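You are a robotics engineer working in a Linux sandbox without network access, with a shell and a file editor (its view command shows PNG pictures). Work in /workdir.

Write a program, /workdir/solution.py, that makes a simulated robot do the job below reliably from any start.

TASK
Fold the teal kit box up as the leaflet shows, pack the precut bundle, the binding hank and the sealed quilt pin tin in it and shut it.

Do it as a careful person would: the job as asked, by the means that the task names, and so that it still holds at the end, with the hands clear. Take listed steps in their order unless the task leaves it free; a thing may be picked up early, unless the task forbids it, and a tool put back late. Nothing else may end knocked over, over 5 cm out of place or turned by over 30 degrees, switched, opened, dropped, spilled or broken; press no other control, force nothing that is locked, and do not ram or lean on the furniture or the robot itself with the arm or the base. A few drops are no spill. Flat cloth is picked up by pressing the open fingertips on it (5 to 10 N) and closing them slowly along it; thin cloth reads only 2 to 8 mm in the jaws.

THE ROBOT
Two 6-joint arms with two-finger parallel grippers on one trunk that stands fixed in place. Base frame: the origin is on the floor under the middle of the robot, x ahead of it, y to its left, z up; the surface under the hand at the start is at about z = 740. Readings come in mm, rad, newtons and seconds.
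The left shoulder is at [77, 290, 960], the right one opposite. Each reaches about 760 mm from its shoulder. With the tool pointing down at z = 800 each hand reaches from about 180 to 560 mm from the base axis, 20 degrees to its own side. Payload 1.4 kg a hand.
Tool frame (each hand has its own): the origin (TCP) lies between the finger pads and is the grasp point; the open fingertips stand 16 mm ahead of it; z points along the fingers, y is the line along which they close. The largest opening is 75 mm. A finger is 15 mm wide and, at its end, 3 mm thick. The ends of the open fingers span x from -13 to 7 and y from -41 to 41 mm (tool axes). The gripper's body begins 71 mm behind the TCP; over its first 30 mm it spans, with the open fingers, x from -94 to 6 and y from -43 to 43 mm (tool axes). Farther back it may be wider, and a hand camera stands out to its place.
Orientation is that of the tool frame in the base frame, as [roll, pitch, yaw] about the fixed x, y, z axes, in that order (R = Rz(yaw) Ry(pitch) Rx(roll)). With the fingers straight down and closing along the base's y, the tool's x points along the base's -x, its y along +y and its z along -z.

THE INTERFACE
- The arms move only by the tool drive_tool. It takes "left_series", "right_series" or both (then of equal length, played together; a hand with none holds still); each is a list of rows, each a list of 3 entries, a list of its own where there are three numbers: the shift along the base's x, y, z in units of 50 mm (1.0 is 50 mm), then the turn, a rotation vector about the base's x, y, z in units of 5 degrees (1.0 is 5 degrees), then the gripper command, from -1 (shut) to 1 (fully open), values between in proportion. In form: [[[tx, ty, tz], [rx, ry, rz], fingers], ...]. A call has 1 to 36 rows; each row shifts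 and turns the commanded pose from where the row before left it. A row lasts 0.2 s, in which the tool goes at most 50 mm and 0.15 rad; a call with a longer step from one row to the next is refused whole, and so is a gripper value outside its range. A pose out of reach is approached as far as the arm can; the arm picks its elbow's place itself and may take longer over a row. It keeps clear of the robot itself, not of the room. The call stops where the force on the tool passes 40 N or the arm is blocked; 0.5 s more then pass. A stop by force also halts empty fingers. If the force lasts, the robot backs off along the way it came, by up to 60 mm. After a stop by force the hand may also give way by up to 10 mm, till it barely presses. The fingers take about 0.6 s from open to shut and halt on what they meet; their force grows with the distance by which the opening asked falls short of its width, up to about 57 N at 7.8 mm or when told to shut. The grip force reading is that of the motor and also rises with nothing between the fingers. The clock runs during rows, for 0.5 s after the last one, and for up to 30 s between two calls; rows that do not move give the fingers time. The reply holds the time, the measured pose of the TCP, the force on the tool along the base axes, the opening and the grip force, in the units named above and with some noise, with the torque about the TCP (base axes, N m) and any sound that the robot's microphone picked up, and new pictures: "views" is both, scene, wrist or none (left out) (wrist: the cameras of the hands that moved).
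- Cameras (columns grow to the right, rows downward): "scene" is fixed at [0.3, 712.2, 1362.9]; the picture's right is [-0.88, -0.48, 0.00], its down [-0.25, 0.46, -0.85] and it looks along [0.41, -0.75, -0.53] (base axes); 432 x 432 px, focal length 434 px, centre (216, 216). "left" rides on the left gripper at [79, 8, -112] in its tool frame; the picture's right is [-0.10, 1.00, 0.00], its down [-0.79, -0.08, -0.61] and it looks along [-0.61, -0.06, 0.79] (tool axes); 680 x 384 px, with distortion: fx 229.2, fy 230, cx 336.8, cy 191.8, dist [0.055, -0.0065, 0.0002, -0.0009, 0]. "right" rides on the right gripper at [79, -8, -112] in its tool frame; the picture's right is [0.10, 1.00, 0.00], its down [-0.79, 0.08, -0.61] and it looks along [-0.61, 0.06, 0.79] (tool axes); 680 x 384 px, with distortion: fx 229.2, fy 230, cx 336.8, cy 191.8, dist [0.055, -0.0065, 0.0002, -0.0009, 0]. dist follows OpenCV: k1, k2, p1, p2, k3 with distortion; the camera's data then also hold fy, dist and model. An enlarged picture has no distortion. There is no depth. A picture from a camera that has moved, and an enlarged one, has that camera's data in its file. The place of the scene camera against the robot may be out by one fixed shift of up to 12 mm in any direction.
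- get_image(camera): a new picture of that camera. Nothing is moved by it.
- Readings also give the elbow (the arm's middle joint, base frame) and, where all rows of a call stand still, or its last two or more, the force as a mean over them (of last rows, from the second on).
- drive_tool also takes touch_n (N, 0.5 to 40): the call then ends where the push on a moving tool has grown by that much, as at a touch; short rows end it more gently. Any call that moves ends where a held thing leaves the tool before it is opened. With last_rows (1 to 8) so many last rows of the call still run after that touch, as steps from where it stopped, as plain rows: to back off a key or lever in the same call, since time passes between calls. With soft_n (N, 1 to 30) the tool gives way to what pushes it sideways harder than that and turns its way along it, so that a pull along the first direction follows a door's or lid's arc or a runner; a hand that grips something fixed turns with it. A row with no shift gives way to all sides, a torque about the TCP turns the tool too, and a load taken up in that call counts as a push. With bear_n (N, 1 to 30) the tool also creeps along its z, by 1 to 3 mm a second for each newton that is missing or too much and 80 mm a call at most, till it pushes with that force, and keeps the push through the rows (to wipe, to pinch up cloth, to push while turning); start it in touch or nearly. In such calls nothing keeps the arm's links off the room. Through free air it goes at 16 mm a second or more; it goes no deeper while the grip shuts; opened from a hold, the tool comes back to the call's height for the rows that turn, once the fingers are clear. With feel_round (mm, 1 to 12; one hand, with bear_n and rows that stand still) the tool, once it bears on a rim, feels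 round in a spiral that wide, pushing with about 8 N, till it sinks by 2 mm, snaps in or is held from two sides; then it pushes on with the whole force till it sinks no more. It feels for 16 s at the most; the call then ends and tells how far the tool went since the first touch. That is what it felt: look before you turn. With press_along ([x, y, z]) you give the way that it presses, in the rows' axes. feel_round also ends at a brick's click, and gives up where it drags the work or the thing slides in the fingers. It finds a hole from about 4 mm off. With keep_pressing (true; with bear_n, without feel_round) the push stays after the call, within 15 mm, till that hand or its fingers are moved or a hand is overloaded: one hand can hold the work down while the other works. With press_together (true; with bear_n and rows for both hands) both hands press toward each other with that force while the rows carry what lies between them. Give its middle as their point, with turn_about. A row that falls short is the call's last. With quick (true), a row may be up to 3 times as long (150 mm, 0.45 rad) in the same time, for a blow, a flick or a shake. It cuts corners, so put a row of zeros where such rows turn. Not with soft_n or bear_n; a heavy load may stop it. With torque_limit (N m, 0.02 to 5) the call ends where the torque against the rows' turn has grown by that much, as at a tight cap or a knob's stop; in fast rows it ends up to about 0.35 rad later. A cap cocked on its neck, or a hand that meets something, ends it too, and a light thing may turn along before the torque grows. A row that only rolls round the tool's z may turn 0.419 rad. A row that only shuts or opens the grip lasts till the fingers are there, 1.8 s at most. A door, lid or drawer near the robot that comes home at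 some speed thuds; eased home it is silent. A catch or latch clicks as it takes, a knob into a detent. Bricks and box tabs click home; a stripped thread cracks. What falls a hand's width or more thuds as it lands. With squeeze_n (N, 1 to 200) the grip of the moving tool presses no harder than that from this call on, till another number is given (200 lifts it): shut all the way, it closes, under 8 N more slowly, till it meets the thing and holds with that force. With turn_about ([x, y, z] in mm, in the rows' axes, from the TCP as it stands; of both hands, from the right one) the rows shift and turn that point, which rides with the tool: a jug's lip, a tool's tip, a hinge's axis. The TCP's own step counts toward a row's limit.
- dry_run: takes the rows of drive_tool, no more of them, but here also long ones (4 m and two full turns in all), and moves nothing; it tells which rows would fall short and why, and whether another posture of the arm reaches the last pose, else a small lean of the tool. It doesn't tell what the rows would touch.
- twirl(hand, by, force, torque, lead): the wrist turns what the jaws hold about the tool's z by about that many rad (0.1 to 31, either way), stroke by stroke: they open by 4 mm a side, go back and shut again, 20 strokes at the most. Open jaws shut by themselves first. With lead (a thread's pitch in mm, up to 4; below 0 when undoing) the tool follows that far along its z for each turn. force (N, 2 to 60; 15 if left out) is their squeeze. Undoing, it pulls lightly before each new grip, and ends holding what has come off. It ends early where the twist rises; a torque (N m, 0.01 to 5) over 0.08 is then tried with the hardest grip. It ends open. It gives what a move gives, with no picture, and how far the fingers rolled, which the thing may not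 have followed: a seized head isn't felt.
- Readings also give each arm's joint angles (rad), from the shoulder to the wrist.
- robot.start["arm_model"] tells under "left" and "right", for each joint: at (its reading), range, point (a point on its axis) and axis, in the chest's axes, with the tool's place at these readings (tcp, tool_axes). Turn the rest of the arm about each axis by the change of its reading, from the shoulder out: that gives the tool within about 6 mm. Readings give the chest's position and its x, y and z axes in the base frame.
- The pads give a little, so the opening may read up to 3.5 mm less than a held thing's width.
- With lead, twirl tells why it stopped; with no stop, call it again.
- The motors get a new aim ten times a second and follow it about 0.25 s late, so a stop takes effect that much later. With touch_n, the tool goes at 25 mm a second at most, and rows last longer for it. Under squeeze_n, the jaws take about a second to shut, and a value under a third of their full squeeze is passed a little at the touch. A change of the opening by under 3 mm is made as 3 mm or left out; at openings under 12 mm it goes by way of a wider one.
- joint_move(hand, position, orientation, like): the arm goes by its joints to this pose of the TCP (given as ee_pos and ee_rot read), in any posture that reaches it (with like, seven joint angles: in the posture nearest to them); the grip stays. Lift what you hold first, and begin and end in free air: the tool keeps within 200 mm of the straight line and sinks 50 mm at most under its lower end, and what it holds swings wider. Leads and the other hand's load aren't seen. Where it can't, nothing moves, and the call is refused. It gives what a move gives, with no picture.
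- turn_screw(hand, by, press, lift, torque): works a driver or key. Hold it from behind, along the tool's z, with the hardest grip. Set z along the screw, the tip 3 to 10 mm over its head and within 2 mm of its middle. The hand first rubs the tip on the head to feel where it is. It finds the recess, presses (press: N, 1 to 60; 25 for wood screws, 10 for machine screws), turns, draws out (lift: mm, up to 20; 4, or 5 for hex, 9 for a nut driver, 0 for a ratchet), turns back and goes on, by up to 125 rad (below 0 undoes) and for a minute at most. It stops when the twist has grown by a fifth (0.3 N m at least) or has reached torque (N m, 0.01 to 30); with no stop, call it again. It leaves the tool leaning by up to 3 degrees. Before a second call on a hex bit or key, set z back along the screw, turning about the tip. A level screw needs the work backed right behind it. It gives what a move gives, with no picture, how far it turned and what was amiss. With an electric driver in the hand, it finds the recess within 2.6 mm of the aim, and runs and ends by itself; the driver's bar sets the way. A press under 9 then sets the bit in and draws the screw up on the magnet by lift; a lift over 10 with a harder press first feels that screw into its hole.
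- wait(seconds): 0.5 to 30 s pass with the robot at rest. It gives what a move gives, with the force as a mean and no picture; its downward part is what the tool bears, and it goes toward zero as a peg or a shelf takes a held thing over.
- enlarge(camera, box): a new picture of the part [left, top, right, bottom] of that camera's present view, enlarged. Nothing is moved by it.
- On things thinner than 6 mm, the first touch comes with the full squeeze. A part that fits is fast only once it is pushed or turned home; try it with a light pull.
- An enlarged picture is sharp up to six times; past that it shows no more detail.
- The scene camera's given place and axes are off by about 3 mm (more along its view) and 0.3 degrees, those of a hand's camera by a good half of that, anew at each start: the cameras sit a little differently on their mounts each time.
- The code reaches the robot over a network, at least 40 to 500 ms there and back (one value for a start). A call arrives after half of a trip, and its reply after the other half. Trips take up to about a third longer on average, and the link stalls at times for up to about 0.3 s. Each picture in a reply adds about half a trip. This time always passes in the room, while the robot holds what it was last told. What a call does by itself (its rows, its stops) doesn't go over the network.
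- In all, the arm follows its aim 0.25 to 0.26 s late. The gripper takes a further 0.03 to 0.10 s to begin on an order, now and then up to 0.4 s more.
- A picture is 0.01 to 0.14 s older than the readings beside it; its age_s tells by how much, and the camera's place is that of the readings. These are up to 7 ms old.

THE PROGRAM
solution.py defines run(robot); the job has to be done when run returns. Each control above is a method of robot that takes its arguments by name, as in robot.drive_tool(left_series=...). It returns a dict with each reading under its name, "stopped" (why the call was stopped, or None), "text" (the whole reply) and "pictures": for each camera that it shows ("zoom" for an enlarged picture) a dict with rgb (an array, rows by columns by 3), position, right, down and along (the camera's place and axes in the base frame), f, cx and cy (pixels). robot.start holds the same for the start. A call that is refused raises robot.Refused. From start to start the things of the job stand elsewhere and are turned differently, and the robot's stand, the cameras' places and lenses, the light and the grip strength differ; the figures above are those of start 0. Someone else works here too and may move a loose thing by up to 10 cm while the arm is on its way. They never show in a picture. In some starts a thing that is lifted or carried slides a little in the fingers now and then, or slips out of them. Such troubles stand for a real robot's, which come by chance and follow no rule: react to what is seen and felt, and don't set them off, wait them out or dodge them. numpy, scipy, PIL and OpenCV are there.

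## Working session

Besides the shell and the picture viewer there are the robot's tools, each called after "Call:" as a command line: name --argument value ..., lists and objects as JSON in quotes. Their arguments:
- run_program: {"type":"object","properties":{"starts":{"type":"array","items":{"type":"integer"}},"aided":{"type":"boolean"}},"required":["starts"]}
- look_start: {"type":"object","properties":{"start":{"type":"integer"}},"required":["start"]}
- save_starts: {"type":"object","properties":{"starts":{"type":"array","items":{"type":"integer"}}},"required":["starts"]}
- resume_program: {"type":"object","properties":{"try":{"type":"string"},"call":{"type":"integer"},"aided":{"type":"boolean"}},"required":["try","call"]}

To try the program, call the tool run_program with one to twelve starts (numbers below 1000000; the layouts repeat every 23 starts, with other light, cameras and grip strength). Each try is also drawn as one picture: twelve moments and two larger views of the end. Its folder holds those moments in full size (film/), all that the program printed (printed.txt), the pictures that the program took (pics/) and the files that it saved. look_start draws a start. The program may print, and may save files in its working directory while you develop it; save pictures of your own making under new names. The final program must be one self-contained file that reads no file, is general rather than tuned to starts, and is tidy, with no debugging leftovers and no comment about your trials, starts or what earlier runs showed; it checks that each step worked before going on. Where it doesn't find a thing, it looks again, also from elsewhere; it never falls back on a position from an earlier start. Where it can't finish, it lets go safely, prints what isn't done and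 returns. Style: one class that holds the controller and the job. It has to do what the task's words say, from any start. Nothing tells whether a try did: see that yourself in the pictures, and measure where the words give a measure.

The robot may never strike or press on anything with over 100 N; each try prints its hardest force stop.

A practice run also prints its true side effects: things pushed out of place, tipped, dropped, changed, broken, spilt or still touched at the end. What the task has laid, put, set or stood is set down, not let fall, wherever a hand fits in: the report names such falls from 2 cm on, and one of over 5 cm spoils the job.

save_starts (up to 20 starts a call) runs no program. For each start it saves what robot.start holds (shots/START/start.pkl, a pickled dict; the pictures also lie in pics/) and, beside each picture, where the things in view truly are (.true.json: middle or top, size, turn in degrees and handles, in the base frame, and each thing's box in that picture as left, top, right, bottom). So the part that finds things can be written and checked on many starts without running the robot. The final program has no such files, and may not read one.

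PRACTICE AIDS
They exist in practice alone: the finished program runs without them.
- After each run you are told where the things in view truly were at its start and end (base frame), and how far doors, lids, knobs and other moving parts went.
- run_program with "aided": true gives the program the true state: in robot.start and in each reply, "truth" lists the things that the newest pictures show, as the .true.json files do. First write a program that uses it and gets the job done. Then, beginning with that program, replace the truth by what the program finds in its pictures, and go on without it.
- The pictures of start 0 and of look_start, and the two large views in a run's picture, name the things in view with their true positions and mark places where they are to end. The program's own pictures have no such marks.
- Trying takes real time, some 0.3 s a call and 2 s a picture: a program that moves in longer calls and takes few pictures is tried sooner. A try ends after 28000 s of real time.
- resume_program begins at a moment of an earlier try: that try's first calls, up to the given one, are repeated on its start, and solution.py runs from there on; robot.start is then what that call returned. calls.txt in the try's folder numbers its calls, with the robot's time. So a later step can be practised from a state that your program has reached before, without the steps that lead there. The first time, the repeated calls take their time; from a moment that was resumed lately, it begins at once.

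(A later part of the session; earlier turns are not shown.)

Call:
resume_program --try "015_start19" --call 206 --aided true

```text
start 19: the program ran to its end; ended at 418 s after 101 calls; force stops 0; side effects: kit box is still touched; picture: runs/016_start19/film.png
truly, at the start (base frame, mm): teal kit box middle [463.0, -45.0, 741.0], turned -81.0 degrees; precut bundle middle [567.0, -341.0, 749.0], turned 65.0 degrees; teal kit box inside top [466.0, -44.0, 743.0], turned -81.0 degrees; binding hank middle [555.0, 411.0, 748.0], turned -178.0 degrees; sealed quilt pin tin middle [630.0, -224.0, 748.0], turned -167.0 degrees; teal kit box left front ear middle [357.0, 61.0, 741.0], turned to -0.0 degrees (shut 90.0, open 0.0); teal kit box left wall top middle [437.0, 113.0, 741.0], turned to 0.0 degrees (shut 90.0, open 0.0); teal kit box left inner wall middle [432.0, 144.0, 741.0], turned to 0.0 degrees (shut 90.0, open 0.0); teal kit box left outer wall middle [442.0, 81.0, 741.0], turned to -0.0 degrees (shut 90.0, open 0.0); teal kit box right front ear middle [396.0, -178.0, 741.0], turned to -0.0 degrees (shut 90.0, open 0.0); teal kit box front wall middle [376.0, -59.0, 741.0], turned to 0.0 degrees (shut 90.0, open 0.0); teal kit box left back ear middle [529.0, 88.0, 741.0], turned to 0.0 degrees (shut 90.0, open 0.0); teal kit box right outer wall middle [483.0, -171.0, 741.0], turned to -0.0 degrees (shut 90.0, open 0.0); teal kit box right wall top middle [488.0, -203.0, 741.0], turned to 0.0 degrees (shut 90.0, open 0.0); teal kit box right inner wall middle [493.0, -234.0, 741.0], turned to 0.0 degrees (shut 90.0, open 0.0); teal kit box back wall middle [550.0, -31.0, 741.0], turned to -0.0 degrees (shut 90.0, open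 0.0)
truly, at the end (base frame, mm): teal kit box middle [460.0, -50.0, 741.0], turned -89.0 degrees; precut bundle middle [567.0, -341.0, 749.0], turned 65.0 degrees; teal kit box inside top [464.0, -50.0, 743.0], turned -89.0 degrees; binding hank middle [555.0, 411.0, 748.0], turned -178.0 degrees; sealed quilt pin tin middle [630.0, -224.0, 748.0], turned -167.0 degrees; teal kit box front wall middle [401.0, -51.0, 770.0], turned to 91.0 degrees (shut 90.0, open 0.0); teal kit box right outer wall middle [462.0, -177.0, 742.0], turned to 0.1 degrees (shut 90.0, open 0.0); teal kit box left front ear middle [384.0, 65.0, 769.0], turned to -34.8 degrees (shut 90.0, open 0.0); teal kit box back wall middle [548.0, -48.0, 742.0], turned to 0.0 degrees (shut 90.0, open 0.0); teal kit box right back ear middle [549.0, -169.0, 742.0], turned to 0.0 degrees (shut 90.0, open 0.0); teal kit box right front ear middle [389.0, -168.0, 769.0], turned to -34.8 degrees (shut 90.0, open 0.0); teal kit box right wall top middle [463.0, -210.0, 742.0], turned to 0.0 degrees (shut 90.0, open 0.0); teal kit box left outer wall middle [457.0, 78.0, 742.0], turned to 0.3 degrees (shut 90.0, open 0.0); teal kit box right inner wall middle [464.0, -241.0, 742.0], turned to -0.0 degrees (shut 90.0, open 0.0); teal kit box left wall top middle [456.0, 110.0, 742.0], turned to 0.0 degrees (shut 90.0, open 0.0); teal kit box lid middle [634.0, -46.0, 742.0], turned to -0.0 degrees (shut 90.0, open 0.0)
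truly, parts that move: teal kit box left front ear turns from 90 (shut) to 0 (open) degrees: -0 at the start, -70.9 to -0 on the way, -34.8 at the end; teal kit box left wall top turns from 90 (shut) to 0 (open) degrees: 0 at the start, 0 to 0.1 on the way, 0 at the end; teal kit box left inner wall turns from 90 (shut) to 0 (open) degrees: 0 at the start, 0 to 0 on the way, -0 at the end; teal kit box left outer wall turns from 90 (shut) to 0 (open) degrees: -0 at the start, -0 to 0.3 on the way, 0.3 at the end; teal kit box right front ear turns from 90 (shut) to 0 (open) degrees: -0 at the start, -70.9 to -0 on the way, -34.8 at the end; teal kit box front wall turns from 90 (shut) to 0 (open) degrees: 0 at the start, 0 to 158.9 on the way, 91 at the end; teal kit box left back ear turns from 90 (shut) to 0 (open) degrees: 0 at the start, 0 to 0.1 on the way, 0.1 at the end; teal kit box right outer wall turns from 90 (shut) to 0 (open) degrees: -0 at the start, -0 to 0.1 on the way, 0.1 at the end
 r p=[45.2 18.1  3. ] err=[ 7.1 -3.  -0. ] rot=[-1.  1. -1.] Fd=[  0.   0. -20.] w=0.0
95 l p=[-32.9 -60.3  43.5] err=[-1.  -3.3 -3.1] rot=[0. 0. 0.] Fd=[ 0.5  4.3 -0.6] w=0.0
held [454.0, -50.0, 741.0] -87.0 0 fw=87
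free [454.0, -50.0, 741.0] -87.0 0 fw=50
95 l p=[-31.1 -61.3  42.8] err=[-1.1 -3.2 -3.8] rot=[-0.  1. -0.] Fd=[ 0.5  4.5 -0.8] w=0.0
held [454.0, -50.0, 741.0] -87.0 0 fw=89
free [454.0, -49.0, 741.0] -87.0 0 fw=50
120 l p=[-24.3 -37.7  46. ] err=[5.8 2.4 4. ] rot=[-1. -1.  0.] Fd=[ 0.7  5.6 -2.3] w=0.0
held [455.0, -49.0, 741.0] -87.0 0 fw=116
free [455.0, -49.0, 741.0] -87.0 0 fw=62
140 l p=[-27.4 -26.1  35.6] err=[2.6 0.4 2.8] rot=[-0. -1.  0.] Fd=[ 0.5  5.2 -2.9] w=0.0
held [455.0, -49.0, 741.0] -87.0 0 fw=135 lfe=-2 rfe=-2
free [455.0, -49.0, 741.0] -87.0 0 fw=75 lfe=-1 rfe=-1
160 l p=[-28.2 -21.5  28.1] err=[ 2.5 -2.3  8.4] rot=[ 0. -1. -0.] Fd=[ 2.   7.4 -6.4] w=0.0
held [456.0, -50.0, 741.0] -88.0 0 fw=147 lfe=-28 rfe=-28
free [456.0, -50.0, 741.0] -88.0 0 fw=84 lfe=-11 rfe=-11
175 l p=[-27.  -19.1  19.5] err=[ 2.8 -0.2 11.1] rot=[ 1. -2.  0.] Fd=[ 2.2  7.  -6.8] w=0.0
held [460.0, -50.0, 741.0] -89.0 0 fw=159 lfe=-71 rfe=-71
free [460.0, -50.0, 741.0] -89.0 0 fw=91 lfe=-35 rfe=-35
free [460.0, -50.0, 741.0] -89.0 0 fw=91 lfe=-35 rfe=-35
MARK a 307
```

```bash
cd /workdir && ls && ls src runs && wc -l src/* && cat mk.sh
```

```text
__pycache__
mk.sh
mont.py
pics
runs
shots
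solution.py
src
start0
tmp
runs:
003_start6
004_start5
005_start13
006_start13
007_start18
008_start19
009_start13
010_start19
011_start19
012_start19
013_start19
014_start19
015_start19
016_start19

src:
e1.py
e2.py
e3.py
e4.py
e5.py
lib0.py
lib1.py
model0.py
   18 src/e1.py
   22 src/e2.py
   21 src/e3.py
   15 src/e4.py
   22 src/e5.py
  105 src/lib0.py
  145 src/lib1.py
   35 src/model0.py
  383 total
#!/bin/bash
# mk.sh exp.py [statefile]
cd /workdir
{ cat src/lib0.py src/model0.py src/lib1.py; if [ -n "$2" ]; then echo "STATE='$(cat $2)'"; else echo "STATE=None"; fi; cat $1; } > solution.py && python3 -m py_compile solution.py
```

```bash
cd /workdir && cat src/lib0.py src/model0.py src/lib1.py
```

```text
import numpy as np, time, pickle, cv2
from PIL import Image
from scipy.spatial.transform import Rotation as Rot
np.set_printoptions(precision=1, suppress=True, linewidth=200)
rad=np.radians; deg=np.degrees
SIDE={'left':1,'right':-1}
LIM=np.array([[-2.583,3.019],[-1.535,2.059],[0.035,3.054],[-1.535,1.535],[0.035,3.106],[-2.059,2.059]])
def Rx(a): c,s=np.cos(a),np.sin(a); return np.array([[1,0,0],[0,c,-s],[0,s,c]])
def Ry(a): c,s=np.cos(a),np.sin(a); return np.array([[c,0,s],[0,1,0],[-s,0,c]])
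def Rz(a): c,s=np.cos(a),np.sin(a); return np.array([[c,-s,0],[s,c,0],[0,0,1]])
def unit(v): v=np.asarray(v,float); return v/np.linalg.norm(v)
def V(*a): return np.array(a,float)
def frame(z,x):
    z=unit(z); x=np.asarray(x,float); x=unit(x-(x@z)*z); return np.column_stack([x,np.cross(z,x),z])
DOWN=frame([0,0,-1],[-1,0,0])
def fk(h,q,full=False):
    s=SIDE[h]; R=Rz(-s*q[0]); p=V(60,300*s,960)+R@V(20,0,0); pts=[V(60,300*s,960),p]; ax=[V(0,0,-s),R[:,1]]
    R=R@Ry(q[1]-np.pi/2); p=p+R@V(264,0,0); pts.append(p); ax.append(R[:,1])
    R=R@Ry(q[2]-np.pi/2); p=p+R@V(60,0,-245); pts.append(p); ax.append(R[:,1])
    R=R@Ry(q[3]); p=p+R@V(0,0,-74); pts.append(p); ax.append(s*R[:,0])
    R=R@Rx(s*(q[4]-np.pi/2)); pts.append(p); ax.append(s*R[:,2]); R=R@Rz(s*q[5]); p=p+R@V(-44.1,0,-166.3)
    if full: return p,R@DOWN,np.array(pts),np.array(ax)
    return p,R@DOWN
def ik(h,p,R):
    s=SIDE[h]; W=p-R@V(44.1,0,166.3)-V(60,300*s,960)
    a=np.arctan2(W[1],W[0]); M=Rz(-a)@R@DOWN.T
    pitch=np.arctan2(M[0,2],M[2,2]); tilt=np.arcsin(np.clip(-M[1,2],-1,1)); roll=np.arctan2(M[1,0],M[1,1])
    r=np.hypot(W[0],W[1])-20+74*np.sin(pitch); z=W[2]+74*np.cos(pitch)
    L1,L2=264,np.hypot(60,245); d=np.hypot(r,z)
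    c=(d*d-L1*L1-L2*L2)/(2*L1*L2)
    if abs(c)>1: return None
    e=np.arccos(c); up=np.arctan2(z,r)+np.arctan2(L2*np.sin(e),L1+L2*np.cos(e))
    q2=np.pi/2-up; q3=np.pi/2+e-np.arctan2(245,60)
    return V(-s*a,q2,q3,pitch-(q2+q3-np.pi),np.pi/2+s*tilt,s*roll)
def margin(h,p,R):
    q=ik(h,p,R)
    return -9 if q is None else min((q-LIM[:,0]).min(),(LIM[:,1]-q).min())
def project(c,P):
    d=np.asarray(P,float)-c['position']; z=d@c['along']; x=(d@c['right'])/z; y=(d@c['down'])/z
    if 'dist' in c:
        k1,k2,p1,p2,k3=c['dist']; r=x*x+y*y; g=1+k1*r+k2*r*r
        x,y=np.where(r<5,x*g+2*p1*x*y+p2*(r+2*x*x),99),y*g+p1*(r+2*y*y)+2*p2*x*y
    return np.stack([np.where(z>0,c['cx']+c['f']*x,-999),c['cy']+c.get('fy',c['f'])*y],-1)
class Dev:
    def __init__(s,robot,cmd=None):
        s.robot=robot; s.r=robot.start; s.log=[]; s.n=0; s.T={}
        s.cmd={h:s.pose(h) for h in SIDE}; s.g={h:s.r[h+'_gripper_width'] for h in SIDE}
        s.scene=robot.start.get('pictures',{}).get('scene'); s.take(robot.start)
    def take(s,r):
        for t in r.get('truth',[]) or []: s.T[t['name'].replace('teal kit box ','')]=t
    def pose(s,h): return V(*s.r[h+'_ee_pos']),Rot.from_euler('xyz',s.r[h+'_ee_rot']).as_matrix()
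    def q(s,h): return np.delete(V(*s.r[h+'_joint angles']),2)
    def F(s,h): return V(*s.r[h+'_contact_force'])
    def go(s,left=None,right=None,v=120,w=0.55,hold=0,**kw):
        """waypoints (p,R,g) (None keeps)"""
        W={h:(x if isinstance(x,list) else [x]) for h,x in (('left',left),('right',right)) if x is not None}
        n=max(len(x) for x in W.values()); rows={h:[] for h in W}; after={h:[] for h in W}
        cur={h:(s.cmd[h][0],s.cmd[h][1],s.g[h]) for h in W}
        for k in range(n):
            seg={}; m=1
            for h,x in W.items():
                t=tuple(x[min(k,len(x)-1)]); t=t+(None,)*(3-len(t)); t=[c if a is None else a for a,c in zip(t,cur[h])]
                dp=np.asarray(t[0],float)-cur[h][0]; dr=Rot.from_matrix(t[1]@cur[h][1].T).as_rotvec()
                m=max(m,np.linalg.norm(dp)/(v*.2),np.linalg.norm(dr)/(w*.2)); seg[h]=(dp,dr,t)
            m=int(np.ceil(m-1e-6))
            for h,(dp,dr,t) in seg.items():
                for i in range(m):
                    g=cur[h][2]+(t[2]-cur[h][2])*(i+1)/m
                    rows[h].append([list(dp/m/50),list(deg(dr)/m/5),float(np.clip(g/37.5-1,-1,1))])
                    after[h].append((cur[h][0]+dp*(i+1)/m,Rot.from_rotvec(dr*(i+1)/m).as_matrix()@cur[h][1],g))
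                cur[h]=(np.asarray(t[0],float),t[1],t[2])
        for h in W:
            for i in range(hold): rows[h].append([[0,0,0],[0,0,0],rows[h][-1][2]]); after[h].append(after[h][-1])
            worst=min(margin(h,a[0],a[1]) for a in after[h])
            if worst<0: print('!! limit',h,worst)
        N=len(rows[h])
        for a in range(0,N,36):
            s.r=s.robot.drive_tool(**{h+'_series':rows[h][a:a+36] for h in W},**kw); s.take(s.r)
            for h in W: e=after[h][min(a+36,N)-1]; s.cmd[h]=e[:2]; s.g[h]=e[2]
            extra=[l for l in s.r['text'].split('\n') if not l.startswith(('left_','right_','chest','clock','left joints','right joints'))]
            if extra: print('  >>',extra)
            s.log.append({k:v for k,v in s.r.items() if k!='pictures'}|{'cmd':dict(s.cmd)})
            if s.r['stopped'] or 'out of reach' in s.r['text']:
                for h in W: s.cmd[h]=s.pose(h)
                return s.r['stopped'] or 'short'
    def tip(s,p,R,g=None): return (p-R[:,2]*16,R,g)
    def show(s,h,tag=''):
        p,R=s.pose(h); print(f"{tag} t={s.r['clock']:.0f} {h[0]} p={p} lag={s.cmd[h][0]-p} rot={deg(Rot.from_matrix(s.cmd[h][1]@R.T).as_rotvec())} F={s.F(h)} w={s.r[h+'_gripper_width']} gf={s.r[h+'_grip_force']}")
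    def keep(s,p,name):
        s.n+=1; Image.fromarray(p['rgb']).save(f'p{s.n:03d}_{name}.png')
        pickle.dump({'pic':p,'r':{k:v for k,v in s.r.items() if k!='pictures'},'T':dict(s.T),'cmd':dict(s.cmd)},open(f'p{s.n:03d}_{name}.pkl','wb')); return p
    def snap(s,cam,name=''):
        r=s.robot.get_image(camera=cam); s.take(r); p=r['pictures'][cam]
        if cam=='scene': s.scene=p
        return s.keep(p,name+'_'+cam)
    def zoom(s,P,size,name=''):
        c=s.scene or s.snap('scene'); u=project(c,P); k=size/2*c['f']/np.linalg.norm(P-c['position']); u=np.clip(u,k,432-k)
        r=s.robot.enlarge(camera='scene',box=[int(u[0]-k),int(u[1]-k),int(u[0]-k)+int(2*k),int(u[1]-k)+int(2*k)]); s.take(r)
        return s.keep(r['pictures']['zoom'],name+'_zoom')
    def box(s):
        b=s.T['teal kit box']; return V(*b['centre'][:2],740),Rz(rad(b['yaw']))
    def angles(s,tag=''):
        b=s.T['teal kit box']
        print(tag,b['centre'],b['yaw'],b.get('tilt'),' '.join(f"{''.join(w[0] for w in n.split()) if n!='lid' else n}={t['now']:.0f}" for n,t in sorted(s.T.items()) if 'now' in t and abs(t['now'])>0.5))
    def done(s): pickle.dump(s.log,open('log.pkl','wb'))
def mirror(half): return half+[(-x,y) for x,y in half[::-1]]
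def flip(poly,sx,sy): return [(sx*x,sy*y) for x,y in poly][::sx*sy]
EAR=[(95,61.8),(145.3,61.8),(149.3,66.2),(149.3,99),(124.3,112.7),(95,114.7)]
WING=[(87,119.5),(97.5,121.7),(107.5,129),(120.5,145),(135.7,167.5),(135.7,207),(87,224)]
# name: parent, hinge point, hinge axis, outline (anticlockwise from above)
PANELS={'base':(None,None,None,[(98.2,-59),(98.2,59),(-98.2,59),(-98.2,-59)]),
 'front':('base',(0,-59),(-1,0),mirror([(4,-107.3),(8.6,-110.6),(10.5,-116.5),(95.5,-116.5),(95.5,-59)])),
 'back':('base',(0,59),(1,0),mirror([(95.3,59),(95.3,117.2)])),
 'lid':('back',(0,117.2),(1,0),mirror([(87.3,117.2),(87.3,231.7)])),
 'tuck':('lid',(0,231.7),(1,0),mirror([(82.5,231.7),(82.5,261),(80.8,269.4),(76,276.6),(69,281.3),(60.5,283)]))}
for n,sx in (('R',1),('L',-1)):
    PANELS['fear'+n]=('front',(95*sx,0),(0,-sx),flip(EAR,sx,-1))
    PANELS['bear'+n]=('back',(95*sx,0),(0,-sx),flip(EAR,sx,1))
    PANELS['wing'+n]=('lid',(87*sx,0),(0,-sx),flip(WING,sx,1))
    PANELS['outer'+n]=('base',(98.2*sx,0),(0,-sx),flip([(98.2,-59),(104,-60.3),(156.4,-60.3),(156.4,60.3),(104,60.3),(98.2,59)],sx,1))
    PANELS['top'+n]=('outer'+n,(156.4*sx,0),(0,-sx),flip([(156.4,-56),(163.1,-56),(163.1,56),(156.4,56)],sx,1))
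    PANELS['inner'+n]=('top'+n,(163.1*sx,0),(0,-sx),flip([(163.1,-56),(219,-53.3),(219,53.3),(163.1,56)],sx,1))
SLOTS=[flip([(89.5,18.7),(89.5,43),(93.8,43),(93.8,18.7)],sx,sy) for sx in (1,-1) for sy in (1,-1)]
def inside(poly,P):
    poly=np.asarray(poly,float); a=poly; b=np.roll(poly,-1,0); x=P[...,0,None]; y=P[...,1,None]
    with np.errstate(all='ignore'):
        return (((a[:,1]>y)!=(b[:,1]>y))&(x<a[:,0]+(y-a[:,1])*(b[:,0]-a[:,0])/(b[:,1]-a[:,1]))).sum(-1)%2==1
def flat_edges(step=3):
    pts=[];nor=[]
    for poly in [p[3] for p in PANELS.values()]+SLOTS:
        for a,b in zip(poly,poly[1:]+poly[:1]):
            a=V(*a);b=V(*b);L=np.linalg.norm(b-a);t=(b-a)/L;n=V(t[1],-t[0]);k=max(1,int(L/step))
            for i in range(k):
                p=a+(b-a)*(i+.5)/k
                if poly not in SLOTS and any(inside(q[3],p+n*e) for q in PANELS.values() for e in (.7,2.5)): continue
                if poly in SLOTS and L<10: continue
                pts.append([*p,3]);nor.append([*n,0])
    return np.array(pts),np.array(nor)
def tealness(rgb):
    f=rgb.astype('f4'); return (np.minimum(f[...,1],f[...,2]*1.15)-f[...,0])/(f[...,1]+25)
from scipy.optimize import least_squares
import base64
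KP=V(80,80,80,10,10,10)
FRIC=V(6,22,15,10,13,11)/1000
E_,N_=flat_edges()
def moved(c,x):
    R=Rot.from_rotvec(x[3:]).as_matrix(); return c|{'position':c['position']+x[:3],'right':R@c['right'],'down':R@c['down'],'along':R@c['along']}
def pnp(c,o,B):
    T=cv2.GaussianBlur(tealness(c['rgb']),(0,0),.6); x=np.zeros(6); P=o+E_@B.T; Pn=o+(E_+N_*.5)@B.T
    lev=np.percentile(T[T>.15],50)
    for rng_ in (24,16,10,6,4,3,3):
        cc=moved(c,x); u=project(cc,P); n=project(cc,Pn)-u; n/=np.linalg.norm(n,axis=1)[:,None]+1e-9
        s=np.arange(-rng_-2,rng_+2.1,.25); S=(u[:,None]+n[:,None]*s[None,:,None]).astype('f4')
        prof=cv2.remap(T,S[...,0],S[...,1],cv2.INTER_LINEAR,borderValue=np.nan)
        g=prof[:,:-8]-prof[:,8:]; g=np.nan_to_num(g); k=np.argmax(g*np.exp(-.5*(s[4:-4]/rng_)**2),1); off=s[4:-4][k]; st=g[np.arange(len(k)),k]
        m=u+n*off[:,None]
        ok=(st>lev*.3)&~((m[:,1]>155+np.abs(m[:,0]-337)*.9-8)&(np.abs(m[:,0]-337)<140))
        r=least_squares(lambda x:((project(moved(c,x),P[ok])-m[ok])*n[ok]).sum(1),x,loss='cauchy',f_scale=rng_/8,x_scale=[1,1,1,.004,.004,.004]); x=r.x
    return x,r.fun,ok
def jac(h,q,P):
    p,R,pts,ax=fk(h,q,True); return np.cross(ax,P-pts)
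TIP=V(0,0,16)
def nat(h,p,pitch,tilt=0,roll=0):
    k=SIDE[h]; return Rz(np.arctan2(p[1]-300*k,p[0]-60))@Ry(-rad(pitch))@Rx(k*rad(tilt))@Rz(k*rad(roll))@DOWN
class Ctl(Dev):
    def __init__(s,robot,state=None):
        s.robot=robot; s.r=robot.start; s.log=[]; s.T={}
        if state: s.__dict__.update(pickle.loads(base64.b64decode(state)))
        else:
            s.n=0; s.calls=0; s.scene={k:v for k,v in robot.start['pictures']['scene'].items() if k!='rgb'}
            s.qc={h:s.q(h) for h in SIDE}; s.qd={h:s.q(h) for h in SIDE}; s.g={h:s.r[h+'_gripper_width'] for h in SIDE}
            s.lag={h:np.array([-FRIC,FRIC]) for h in SIDE}; s.off={h:np.zeros(6) for h in SIDE}; s.cal={h:np.zeros(12) for h in SIDE}; s.Fd={h:np.zeros(3) for h in SIDE}
        s.take(robot.start)
    @property
    def cmd(s): return {h:fk(h,s.qc[h]) for h in SIDE}
    def take(s,r):
        Dev.take(s,r)
        if r is not s.robot.start: s.calls+=1
    def mark(s,name):
        st={k:v for k,v in s.__dict__.items() if k not in('robot','r','log')}; st['scene']={k:v for k,v in s.scene.items() if k!='rgb'}
        open(f'state_{name}.txt','w').write(base64.b64encode(pickle.dumps(st)).decode()); print('MARK',name,s.calls)
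    def tfk(s,h,q,cal=None):
        c=s.cal[h] if cal is None else cal; p,R=fk(h,q+c[:6]); return p+c[6:9]+R@(TIP+c[9:12]),R
    def tik(s,h,p,R):
        c=s.cal[h]; q=ik(h,p-c[6:9]-R@(TIP+c[9:12]),R); return None if q is None else q-c[:6]
    def at(s,h): return s.tfk(h,s.q(h))
    def aim(s,h): return s.tfk(h,s.qd[h])
    def marg(s,h,p,R):
        q=s.tik(h,p,R); return -9 if q is None else min((q-LIM[:,0]).min(),(LIM[:,1]-q).min())
    def go(s,left=None,right=None,v=100,w=0.5,hold=1,learn=False,fix=0,**kw):
        """waypoints (tip,R,g,F)"""
        W={h:(x if isinstance(x,list) else [x]) for h,x in (('left',left),('right',right)) if x is not None}
        n=max(len(x) for x in W.values()); path={h:[] for h in W}
        cur={h:[*s.aim(h),s.g[h],s.Fd[h]] for h in W}
        for k in range(n):
            seg={}; m=1
            for h,x in W.items():
                t=tuple(x[min(k,len(x)-1)]); t=t+(None,)*(4-len(t)); t=[c if a is None else np.asarray(a,float) for a,c in zip(t,cur[h])]
                dp=t[0]-cur[h][0]; dr=Rot.from_matrix(t[1]@cur[h][1].T).as_rotvec()
                m=max(m,np.linalg.norm(dp)/(v*.2),np.linalg.norm(dr)/(w*.2),np.linalg.norm(t[3]-cur[h][3])/3); seg[h]=(dp,dr,t)
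            m=int(np.ceil(m-1e-6))
            for h,(dp,dr,t) in seg.items():
                c=cur[h]
                for f in np.arange(1,m+1)/m:
                    p=c[0]+dp*f; R=Rot.from_rotvec(dr*f).as_matrix()@c[1]; q=s.tik(h,p,R)
                    if s.marg(h,p,R)<0.02: raise ValueError(f'unreachable {h} {p} {q}')
                    path[h].append((q,c[2]+(t[2]-c[2])*f,c[3]+(t[3]-c[3])*f,p))
                cur[h]=t
        out=s.play(path,hold,learn,**kw)
        for i in range(fix):
            bad=[h for h in W if np.linalg.norm(s.at(h)[0]-cur[h][0])>1.0 and not cur[h][3].any()]
            if not bad or out: break
            out=s.play({h:[path[h][-1]] for h in bad},1,True,measured=True)
        return out
    def play(s,path,hold,learn,measured=False,**kw):
        rows={}; Q={}; dirs={}; q0={}
        for h,pa in path.items():
            q0[h]=s.q(h); push=lambda q,F,p: jac(h,q,p)@F/1000/KP
            qs=np.array([(s.q(h) if measured or learn else s.qd[h]+push(s.qd[h],s.Fd[h],s.aim(h)[0]))]+[q+push(q,F,p) for q,g,F,p in pa])
            qc=qs[1:].copy(); dirs[h]=np.zeros(6,int)
            for j in range(6):
                d=np.sign(np.diff(qs[:,j])); off=np.clip(s.qc[h][j]-qs[0,j],*s.lag[h][:,j]) if measured or learn else s.off[h][j]; a=0
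                while a<len(d):
                    b=a
                    while b+1<len(d) and d[b+1]*d[a]>=0: b+=1
                    if abs(qs[b+1,j]-qs[a,j])>(.0015 if j<3 else .003):
                        sg=int(qs[b+1,j]>qs[a,j]); off=s.lag[h][sg,j]; dirs[h][j]=2*sg-1
                    qc[a:b+1,j]+=off; a=b+1
                s.off[h][j]=off
            qc=np.clip(qc,LIM[:,0]+.005,LIM[:,1]-.005)
            Q[h]=list(qc)+[qc[-1]]*hold; G=[a[1] for a in pa]+[pa[-1][1]]*hold; rows[h]=[]; prev=fk(h,s.qc[h])
            for q,g in zip(Q[h],G):
                nx=fk(h,q); rows[h].append([list((nx[0]-prev[0])/50),list(deg(Rot.from_matrix(nx[1]@prev[1].T).as_rotvec())/5),float(np.clip(g/37.5-1,-1,1))]); prev=nx
            s.qd[h]=pa[-1][0]; s.g[h]=float(pa[-1][1]); s.Fd[h]=pa[-1][2]
        N=len(rows[h]); big=any(np.linalg.norm(r[0])>.999 or np.linalg.norm(r[1])>1.71 for x in rows.values() for r in x)
        if big: kw['quick']=True
        for a in range(0,N,36):
            s.r=s.robot.drive_tool(**{h+'_series':rows[h][a:a+36] for h in rows},**kw); s.take(s.r)
            for h in rows: s.qc[h]=Q[h][min(a+36,N)-1]
            extra=[l for l in s.r['text'].split('\n') if not l.startswith(('left_','right_','chest','clock','left joints','right joints','truth'))]
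            if extra: print('  >>',extra)
            s.log.append({k:v for k,v in s.r.items() if k!='pictures'}|{'qc':dict(s.qc),'qd':dict(s.qd)})
            if s.r['stopped'] or 'out of reach' in s.r['text']:
                s.done(); raise RuntimeError(s.r['stopped'] or 'short')
        if learn:
            for h in rows:
                q=s.q(h)
                for j in range(6):
                    d=dirs[h][j]
                    if not d or s.Fd[h].any(): continue
                    k=(d+1)//2; lag=s.qc[h][j]-q[j]
                    if abs(q[j]-q0[h][j])>.001: s.lag[h][k,j]+=.6*(lag-s.lag[h][k,j])
                    else: s.lag[h][k,j]+=.7*(lag-s.lag[h][k,j])
    def servo(s,h,way,lim=10,gain=.8,v=40,tol=2.5,tries=2,tag=None,mask=None):
        for k,wp in enumerate(way):
            wp=tuple(wp)+(None,)*(3-len(wp))
            for t in range(tries):
                s.go(**{h:wp+(s.Fd[h],)},v=v,hold=0) if t==0 else s.go(**{h:wp+(F,)},v=v,hold=0)
                p,R=s.at(h); a=s.aim(h)[0]; J=jac(h,s.q(h),p); C=J.T@(J/KP[:,None])/1000; e=a-p
                if np.linalg.norm(e)<tol: break
                F=s.Fd[h]+gain*np.linalg.solve(C,e); F*=min(1,lim/np.linalg.norm(F))
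            if tag is not None: s.show(h,f'{tag}{k}')
    def show(s,h,tag=''):
        p,R=s.at(h); a,Ra=s.aim(h); o,B=s.box()
        print(f"{tag} {h[0]} p={B.T@(p-o)} err={B.T@(p-a)} rot={deg(Rot.from_matrix(R@Ra.T).as_rotvec()).round()} Fd={B.T@s.Fd[h]} w={s.r[h+'_gripper_width']}")
    def calibrate(s):
        o,B=s.box(); c=o+B@V(0,50,0)
        park={h:(V(300,k*380,930),nat(h,V(300,k*380,930),15),0) for h,k in SIDE.items()}
        s.go(**park,learn=True)
        for h,k in SIDE.items():
            D=[]
            for dx,dy,z,pitch,tilt,roll in [(-40,100,860,20,0,0),(-80,40,830,15,15,-50),(-20,120,810,12,-20,-90),(-60,-40,790,30,-10,-30),(-20,0,790,30,20,30),(-120,60,830,5,0,60),(-60,120,790,0,-15,90),(-30,30,850,30,0,10)]:
                p=V(c[0]+dx,c[1]+k*dy,z); R=nat(h,p,pitch,tilt,roll)
                if s.marg(h,p,R)<.06: print('skip',h,dx,dy); continue
                s.go(**{h:(p,R,0)},learn=True,hold=2); pic=s.snap(h,'cal'); x,res,ok=pnp(pic,o,B)
                pr,Rr=s.pose(h); dR=Rot.from_rotvec(x[3:]).as_matrix()
                if ok.sum()>150 and np.median(np.abs(res))<.4: D.append((s.q(h),pic['position']+x[:3]+dR@(pr+Rr@TIP-pic['position']),dR@Rr))
            def f(c):
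                out=[c/V(*[.06]*6,6,6,6,1.5,1.5,1.5)]
                for q,p,R in D:
                    a,A=s.tfk(h,q,c); out.append(np.r_[a-p,deg(Rot.from_matrix(A@R.T).as_rotvec())*3])
                return np.concatenate(out)
            r=least_squares(f,np.zeros(12),loss='soft_l1'); s.cal[h]=r.x
            print(h,len(D),deg(r.x[:6]),r.x[6:],'rms',np.sqrt((r.fun[12:].reshape(-1,6)**2).mean(0)),'lag',(s.lag[h]*1000).round().tolist())
            s.go(**{h:park[h]},learn=True)
```

```bash
cd /workdir && cat src/e5.py; ls shots/19 shots/19/pics start0/pics; ls runs/016_start19 runs/016_start19/pics | head -60; cat shots/19/pics/*scene*.true.json | head -c 3000
```

```text
def run(robot):
    d=Ctl(robot,STATE)
    o,B=d.box(); X,Y,Z=B.T
    def P(x,y,z): return o+B@V(x,y,z)
    Rr=frame(-Z-.6*X,X)
    d.go(right=(d.at('right')[0]+Z*20,None,None,Z*0),learn=True)
    d.go(right=[(P(40,20,20),Rr),(P(40,20,8),)],learn=True)
    d.go(right=(P(40,20,3),None,None,-Z*20)); d.show('right')
    def arc(a,r=45): a=rad(a); return P(-30,-59-r*np.cos(a)-3*np.sin(a),1.5+r*np.sin(a)-3*np.cos(a))
    d.go(left=[(P(-30,-115,25),),(arc(45),)])
    a0=45
    for a,wait in [(95,0),(95,30),(120,0),(140,0),(160,0),(175,0)]:
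        d.servo('left',[(arc(b),) for b in np.linspace(a0,a,2+(a-a0)//14)[1:]],tries=2); d.show('left',a)
        if wait: d.r=robot.wait(seconds=wait); d.calls+=1
        d.snap('right'); d.angles('held')
        if a==160: d.zoom(P(-20,-60,20),300)
        a0=a-80
        d.go(left=[(arc(b),None,None,Z*0) for b in np.linspace(a-10,a0,5)],v=40)
        d.snap('right'); d.angles('free')
        o,B=d.box()
    d.r=robot.wait(seconds=20); d.calls+=1; d.snap('right'); d.angles('free')
    d.mark('a');d.done()
shots/19:
pics
start.pkl

shots/19/pics:
000_left.json
000_left.png
000_left.true.json
000_right.json
000_right.png
000_right.true.json
000_scene.json
000_scene.png
000_scene.true.json

start0/pics:
000_left.json
000_left.png
000_right.json
000_right.png
000_scene.json
000_scene.png
runs/016_start19:
calls.txt
film
film.png
log.pkl
p045__right.pkl
p045__right.png
p046__right.pkl
p046__right.png
p047__right.pkl
p047__right.png
p048__right.pkl
p048__right.png
p049__right.pkl
p049__right.png
p050__right.pkl
p050__right.png
p051__right.pkl
p051__right.png
p052__right.pkl
p052__right.png
p053__right.pkl
p053__right.png
p054__zoom.pkl
p054__zoom.png
p055__right.pkl
p055__right.png
p056__right.pkl
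p056__right.png
p057__right.pkl
p057__right.png
p058__right.pkl
p058__right.png
pics
printed.txt
solution.py
state_a.txt

runs/016_start19/pics:
243_right.json
243_right.png
257_right.json
257_right.png
259_right.json
259_right.png
271_right.json
271_right.png
273_right.json
273_right.png
290_right.json
290_right.png
292_right.json
292_right.png
308_right.json
308_right.png
311_right.json
311_right.png
327_right.json
327_right.png
328_zoom.json
{"time_s": 0.0, "things": [{"name": "teal kit box", "centre": [463.0, -45.0, 741.0], "size": [196.0, 118.0, 3.0], "yaw": -81.0, "tilt": 0, "foot_top_z": [740.0, 743.0], "box": [218, 197, 278, 256]}, {"name": "precut bundle", "centre": [567.0, -341.0, 749.0], "size": [55.0, 96.0, 17.0], "yaw": 65.0, "tilt": 0, "foot_top_z": [740.0, 757.0], "box": [223, 136, 262, 162]}, {"name": "teal kit box inside", "top": [466.0, -44.0, 743.0], "size": [152.0, 91.0], "yaw": -81.0}, {"name": "binding hank", "centre": [555.0, 411.0, 748.0], "size": [42.0, 92.0, 16.0], "yaw": -178.0, "tilt": 0, "foot_top_z": [740.0, 756.0], "box": [113, 344, 152, 390]}, {"name": "sealed quilt pin tin", "centre": [630.0, -224.0, 748.0], "size": [48.0, 48.0, 17.0], "yaw": -167.0, "tilt": 0, "foot_top_z": [740.0, 757.0], "box": [198, 161, 216, 176]}, {"name": "teal kit box left front ear", "centre": [357.0, 61.0, 741.0], "handles": [[358.0, 82.0, 741.0]], "moves": "turns", "axis": [0.99, 0.16, 0.0], "pivot": [360.0, 34.0, 741.0], "now": -0.0, "shut_open": [90.0, 0.0], "box": [270, 255, 296, 275]}, {"name": "teal kit box left wall top", "centre": [437.0, 113.0, 741.0], "moves": "turns", "axis": [0.99, 0.16, 0.0], "pivot": [437.0, 109.0, 741.0], "now": 0.0, "shut_open": [90.0, 0.0], "box": [215, 269, 267, 276]}, {"name": "teal kit box left inner wall", "centre": [432.0,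 144.0, 741.0], "handles": [[428.0, 165.0, 741.0]], "moves": "turns", "axis": [0.99, 0.16, 0.0], "pivot": [436.0, 116.0, 741.0], "now": 0.0, "shut_open": [90.0, 0.0], "box": [212, 271, 267, 297]}, {"name": "teal kit box left outer wall", "centre": [442.0, 81.0, 741.0], "moves": "turns", "axis": [0.99, 0.16, 0.0], "pivot": [447.0, 52.0, 741.0], "now": -0.0, "shut_open": [90.0, 0.0], "box": [214, 250, 271, 275]}, {"name": "teal kit box right front ear", "centre": [396.0, -178.0, 741.0], "handles": [[404.0, -198.0, 741.0]], "moves": "turns", "axis": [-0.99, -0.16, 0.0], "pivot": [390.0, -153.0, 741.0], "now": -0.0, "shut_open": [90.0, 0.0], "box": [279, 193, 293, 204]}, {"name": "teal kit box front wall", "centre": [376.0, -59.0, 741.0], "moves": "turns", "axis": [-0.16, 0.99, 0.0], "pivot": [404.0, -54.0, 741.0], "now": 0.0, "shut_open": [90.0, 0.0], "box": [271, 202, 301, 258]}, {"name": "teal kit box left back ear", "centre": [529.0, 88.0, 741.0], "handles": [[521.0, 108.0, 741.0]], "moves": "turns", "axis": [0.99, 0.16, 0.0], "pivot": [535.0, 63.0, 741.0], "now": 0.0, "shut_open": [90.0, 0.0], "box": [193, 247, 217, 267]}, {"name": "teal kit box right outer wall", "centre": [483.0, -171.0, 741.0], "moves": "turns", "axis": [-0.99, -0.16, 0.0], "pivot": [478.0, -142.0, 741.0], "now": -0.0, "shut_open": [90.0, 0.0], "box": [230, 183, 279, 201]}, {"name": "teal kit box right wall top", "centre": [488.0, -203.0, 741.0], "moves": "turns", "axis": [-0.99, -0.16, 0.0], "pivot": [488.0, -199.0, 741.0], "now": 0.0, "shut_open": [90.0, 0.0], "box": [235, 182, 266, 186]}, {"name": "teal kit box right inner wall", "centre": [493.0, 
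```

View /workdir/start0/pics/000_scene.png

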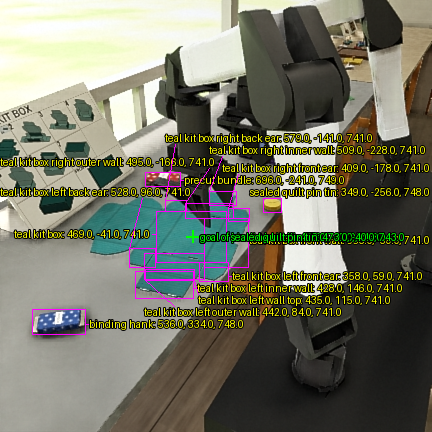

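```bash
cd /workdir && ls runs/*/ | grep -i -E "leaf|zoom" | head -40; ls tmp | head -80; for s in $(seq 0 22); do python3 - <<E
import json
T={t['name']:t for t in json.load(open('shots/$s/pics/000_scene.true.json'))['things']}
for c in ('left','right'):
    for t in json.load(open('shots/$s/pics/000_%s.true.json'%c))['things']: T.setdefault(t['name'],t)
print($s,[(n[:6],t['centre'][:2],t['yaw']) for n,t in T.items() if 'centre' in t and 'moves' not in t])
E
done
```

```text
p001_side_zoom.pkl
p001_side_zoom.png
p002_side0_zoom.pkl
p002_side0_zoom.png
p003_back0_zoom.pkl
p003_back0_zoom.png
p005_back_zoom.pkl
p005_back_zoom.png
p001_side_zoom.pkl
p001_side_zoom.png
p002_side_zoom.pkl
p002_side_zoom.png
p004_back_zoom.pkl
p004_back_zoom.png
p005_back_zoom.pkl
p005_back_zoom.png
p004__zoom.pkl
p004__zoom.png
p006__zoom.pkl
p006__zoom.png
p012__zoom.pkl
p012__zoom.png
p008__zoom.pkl
p008__zoom.png
p002_all_zoom.pkl
p002_all_zoom.png
p003_part_zoom.pkl
p003_part_zoom.png
p004_part_zoom.pkl
p004_part_zoom.png
p005_part_zoom.pkl
p005_part_zoom.png
p006_part_zoom.pkl
p006_part_zoom.png
p007_part_zoom.pkl
p007_part_zoom.png
p008_part_zoom.pkl
p008_part_zoom.png
p009_part_zoom.pkl
p009_part_zoom.png
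a.png
cal.py
err.py
id.py
kin0.py
ov.py
rect.npy
rect.py
scenes0.png
scenes1.png
top.py
0 [('teal k', [469.0, -41.0], -78.0), ('precut', [696.0, -241.0], 114.0), ('bindin', [536.0, 334.0], -50.0), ('sealed', [349.0, -256.0], 41.0)]
1 [('teal k', [333.0, -12.0], -104.0), ('precut', [353.0, -318.0], 8.0), ('bindin', [355.0, 470.0], 179.0), ('sealed', [505.0, -233.0], 179.0)]
2 [('teal k', [470.0, -6.0], 171.0), ('precut', [428.0, -388.0], -169.0), ('bindin', [381.0, 271.0], 124.0), ('sealed', [564.0, -302.0], -106.0)]
3 [('teal k', [492.0, -56.0], -29.0), ('precut', [455.0, -296.0], -27.0), ('bindin', [398.0, 295.0], 54.0), ('sealed', [573.0, -385.0], 86.0)]
4 [('teal k', [378.0, -37.0], -101.0), ('precut', [504.0, -330.0], -103.0), ('bindin', [532.0, 245.0], 167.0), ('sealed', [341.0, -346.0], 68.0), ('folded', [383.0, -641.0], -91.0)]
5 [('teal k', [494.0, -114.0], 47.0), ('precut', [437.0, -497.0], -69.0), ('bindin', [392.0, 183.0], -110.0), ('sealed', [553.0, -367.0], 127.0), ('folded', [430.0, -695.0], -89.0)]
6 [('teal k', [556.0, -23.0], 128.0), ('precut', [513.0, -376.0], 61.0), ('bindin', [514.0, 280.0], -102.0), ('sealed', [407.0, -305.0], -92.0)]
7 [('teal k', [374.0, -50.0], -73.0), ('precut', [403.0, -444.0], 0.0), ('bindin', [399.0, 366.0], -159.0), ('sealed', [470.0, -321.0], 67.0)]
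8 [('teal k', [428.0, -149.0], -54.0), ('precut', [400.0, -429.0], 41.0), ('bindin', [415.0, 269.0], -146.0), ('sealed', [599.0, -393.0], -46.0), ('folded', [430.0, -645.0], -89.0)]
9 [('teal k', [433.0, 20.0], -77.0), ('precut', [584.0, -229.0], 41.0), ('bindin', [368.0, 390.0], 42.0), ('sealed', [329.0, -187.0], -178.0)]
10 [('teal k', [395.0, -17.0], -10.0), ('precut', [414.0, -349.0], -56.0), ('bindin', [334.0, 365.0], 35.0), ('sealed', [596.0, -189.0], 88.0), ('folded', [383.0, -541.0], -91.0)]
11 [('teal k', [453.0, 14.0], -39.0), ('precut', [403.0, -265.0], -13.0), ('bindin', [419.0, 354.0], -94.0), ('sealed', [544.0, -280.0], -140.0), ('folded', [433.0, -541.0], -91.0)]
12 [('teal k', [442.0, -181.0], -71.0), ('precut', [381.0, -439.0], 145.0), ('bindin', [444.0, 306.0], -136.0), ('sealed', [665.0, -326.0], -13.0)]
13 [('teal k', [494.0, 54.0], -36.0), ('precut', [598.0, -246.0], -160.0), ('bindin', [461.0, 381.0], 121.0), ('sealed', [472.0, -220.0], -107.0), ('folded', [483.0, -490.0], -91.0)]
14 [('teal k', [500.0, 75.0], 89.0), ('precut', [365.0, -275.0], 124.0), ('bindin', [410.0, 415.0], -68.0), ('sealed', [606.0, -156.0], 17.0)]
15 [('teal k', [357.0, -57.0], -82.0), ('precut', [336.0, -371.0], 165.0), ('bindin', [320.0, 260.0], -139.0), ('sealed', [425.0, -336.0], -11.0)]
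16 [('teal k', [426.0, -43.0], -122.0), ('precut', [462.0, -337.0], -164.0), ('bindin', [414.0, 366.0], 138.0), ('sealed', [647.0, -335.0], -80.0)]
17 [('teal k', [351.0, 81.0], -112.0), ('precut', [540.0, -211.0], -17.0), ('bindin', [369.0, 431.0], 140.0), ('sealed', [334.0, -304.0], -49.0)]
18 [('teal k', [405.0, -23.0], -66.0), ('precut', [337.0, -279.0], -69.0), ('bindin', [467.0, 264.0], -67.0), ('sealed', [489.0, -305.0], -166.0)]
19 [('teal k', [463.0, -45.0], -81.0), ('precut', [567.0, -341.0], 65.0), ('bindin', [555.0, 411.0], -178.0), ('sealed', [630.0, -224.0], -167.0)]
20 [('teal k', [362.0, 67.0], -93.0), ('precut', [404.0, -324.0], -148.0), ('bindin', [421.0, 372.0], -14.0), ('sealed', [565.0, -218.0], 159.0)]
21 [('teal k', [434.0, -104.0], -74.0), ('precut', [433.0, -404.0], -16.0), ('bindin', [558.0, 278.0], 111.0), ('sealed', [650.0, -379.0], 25.0)]
22 [('teal k', [440.0, -160.0], -67.0), ('precut', [583.0, -505.0], 73.0), ('bindin', [456.0, 231.0], 158.0), ('sealed', [321.0, -343.0], -175.0)]
```

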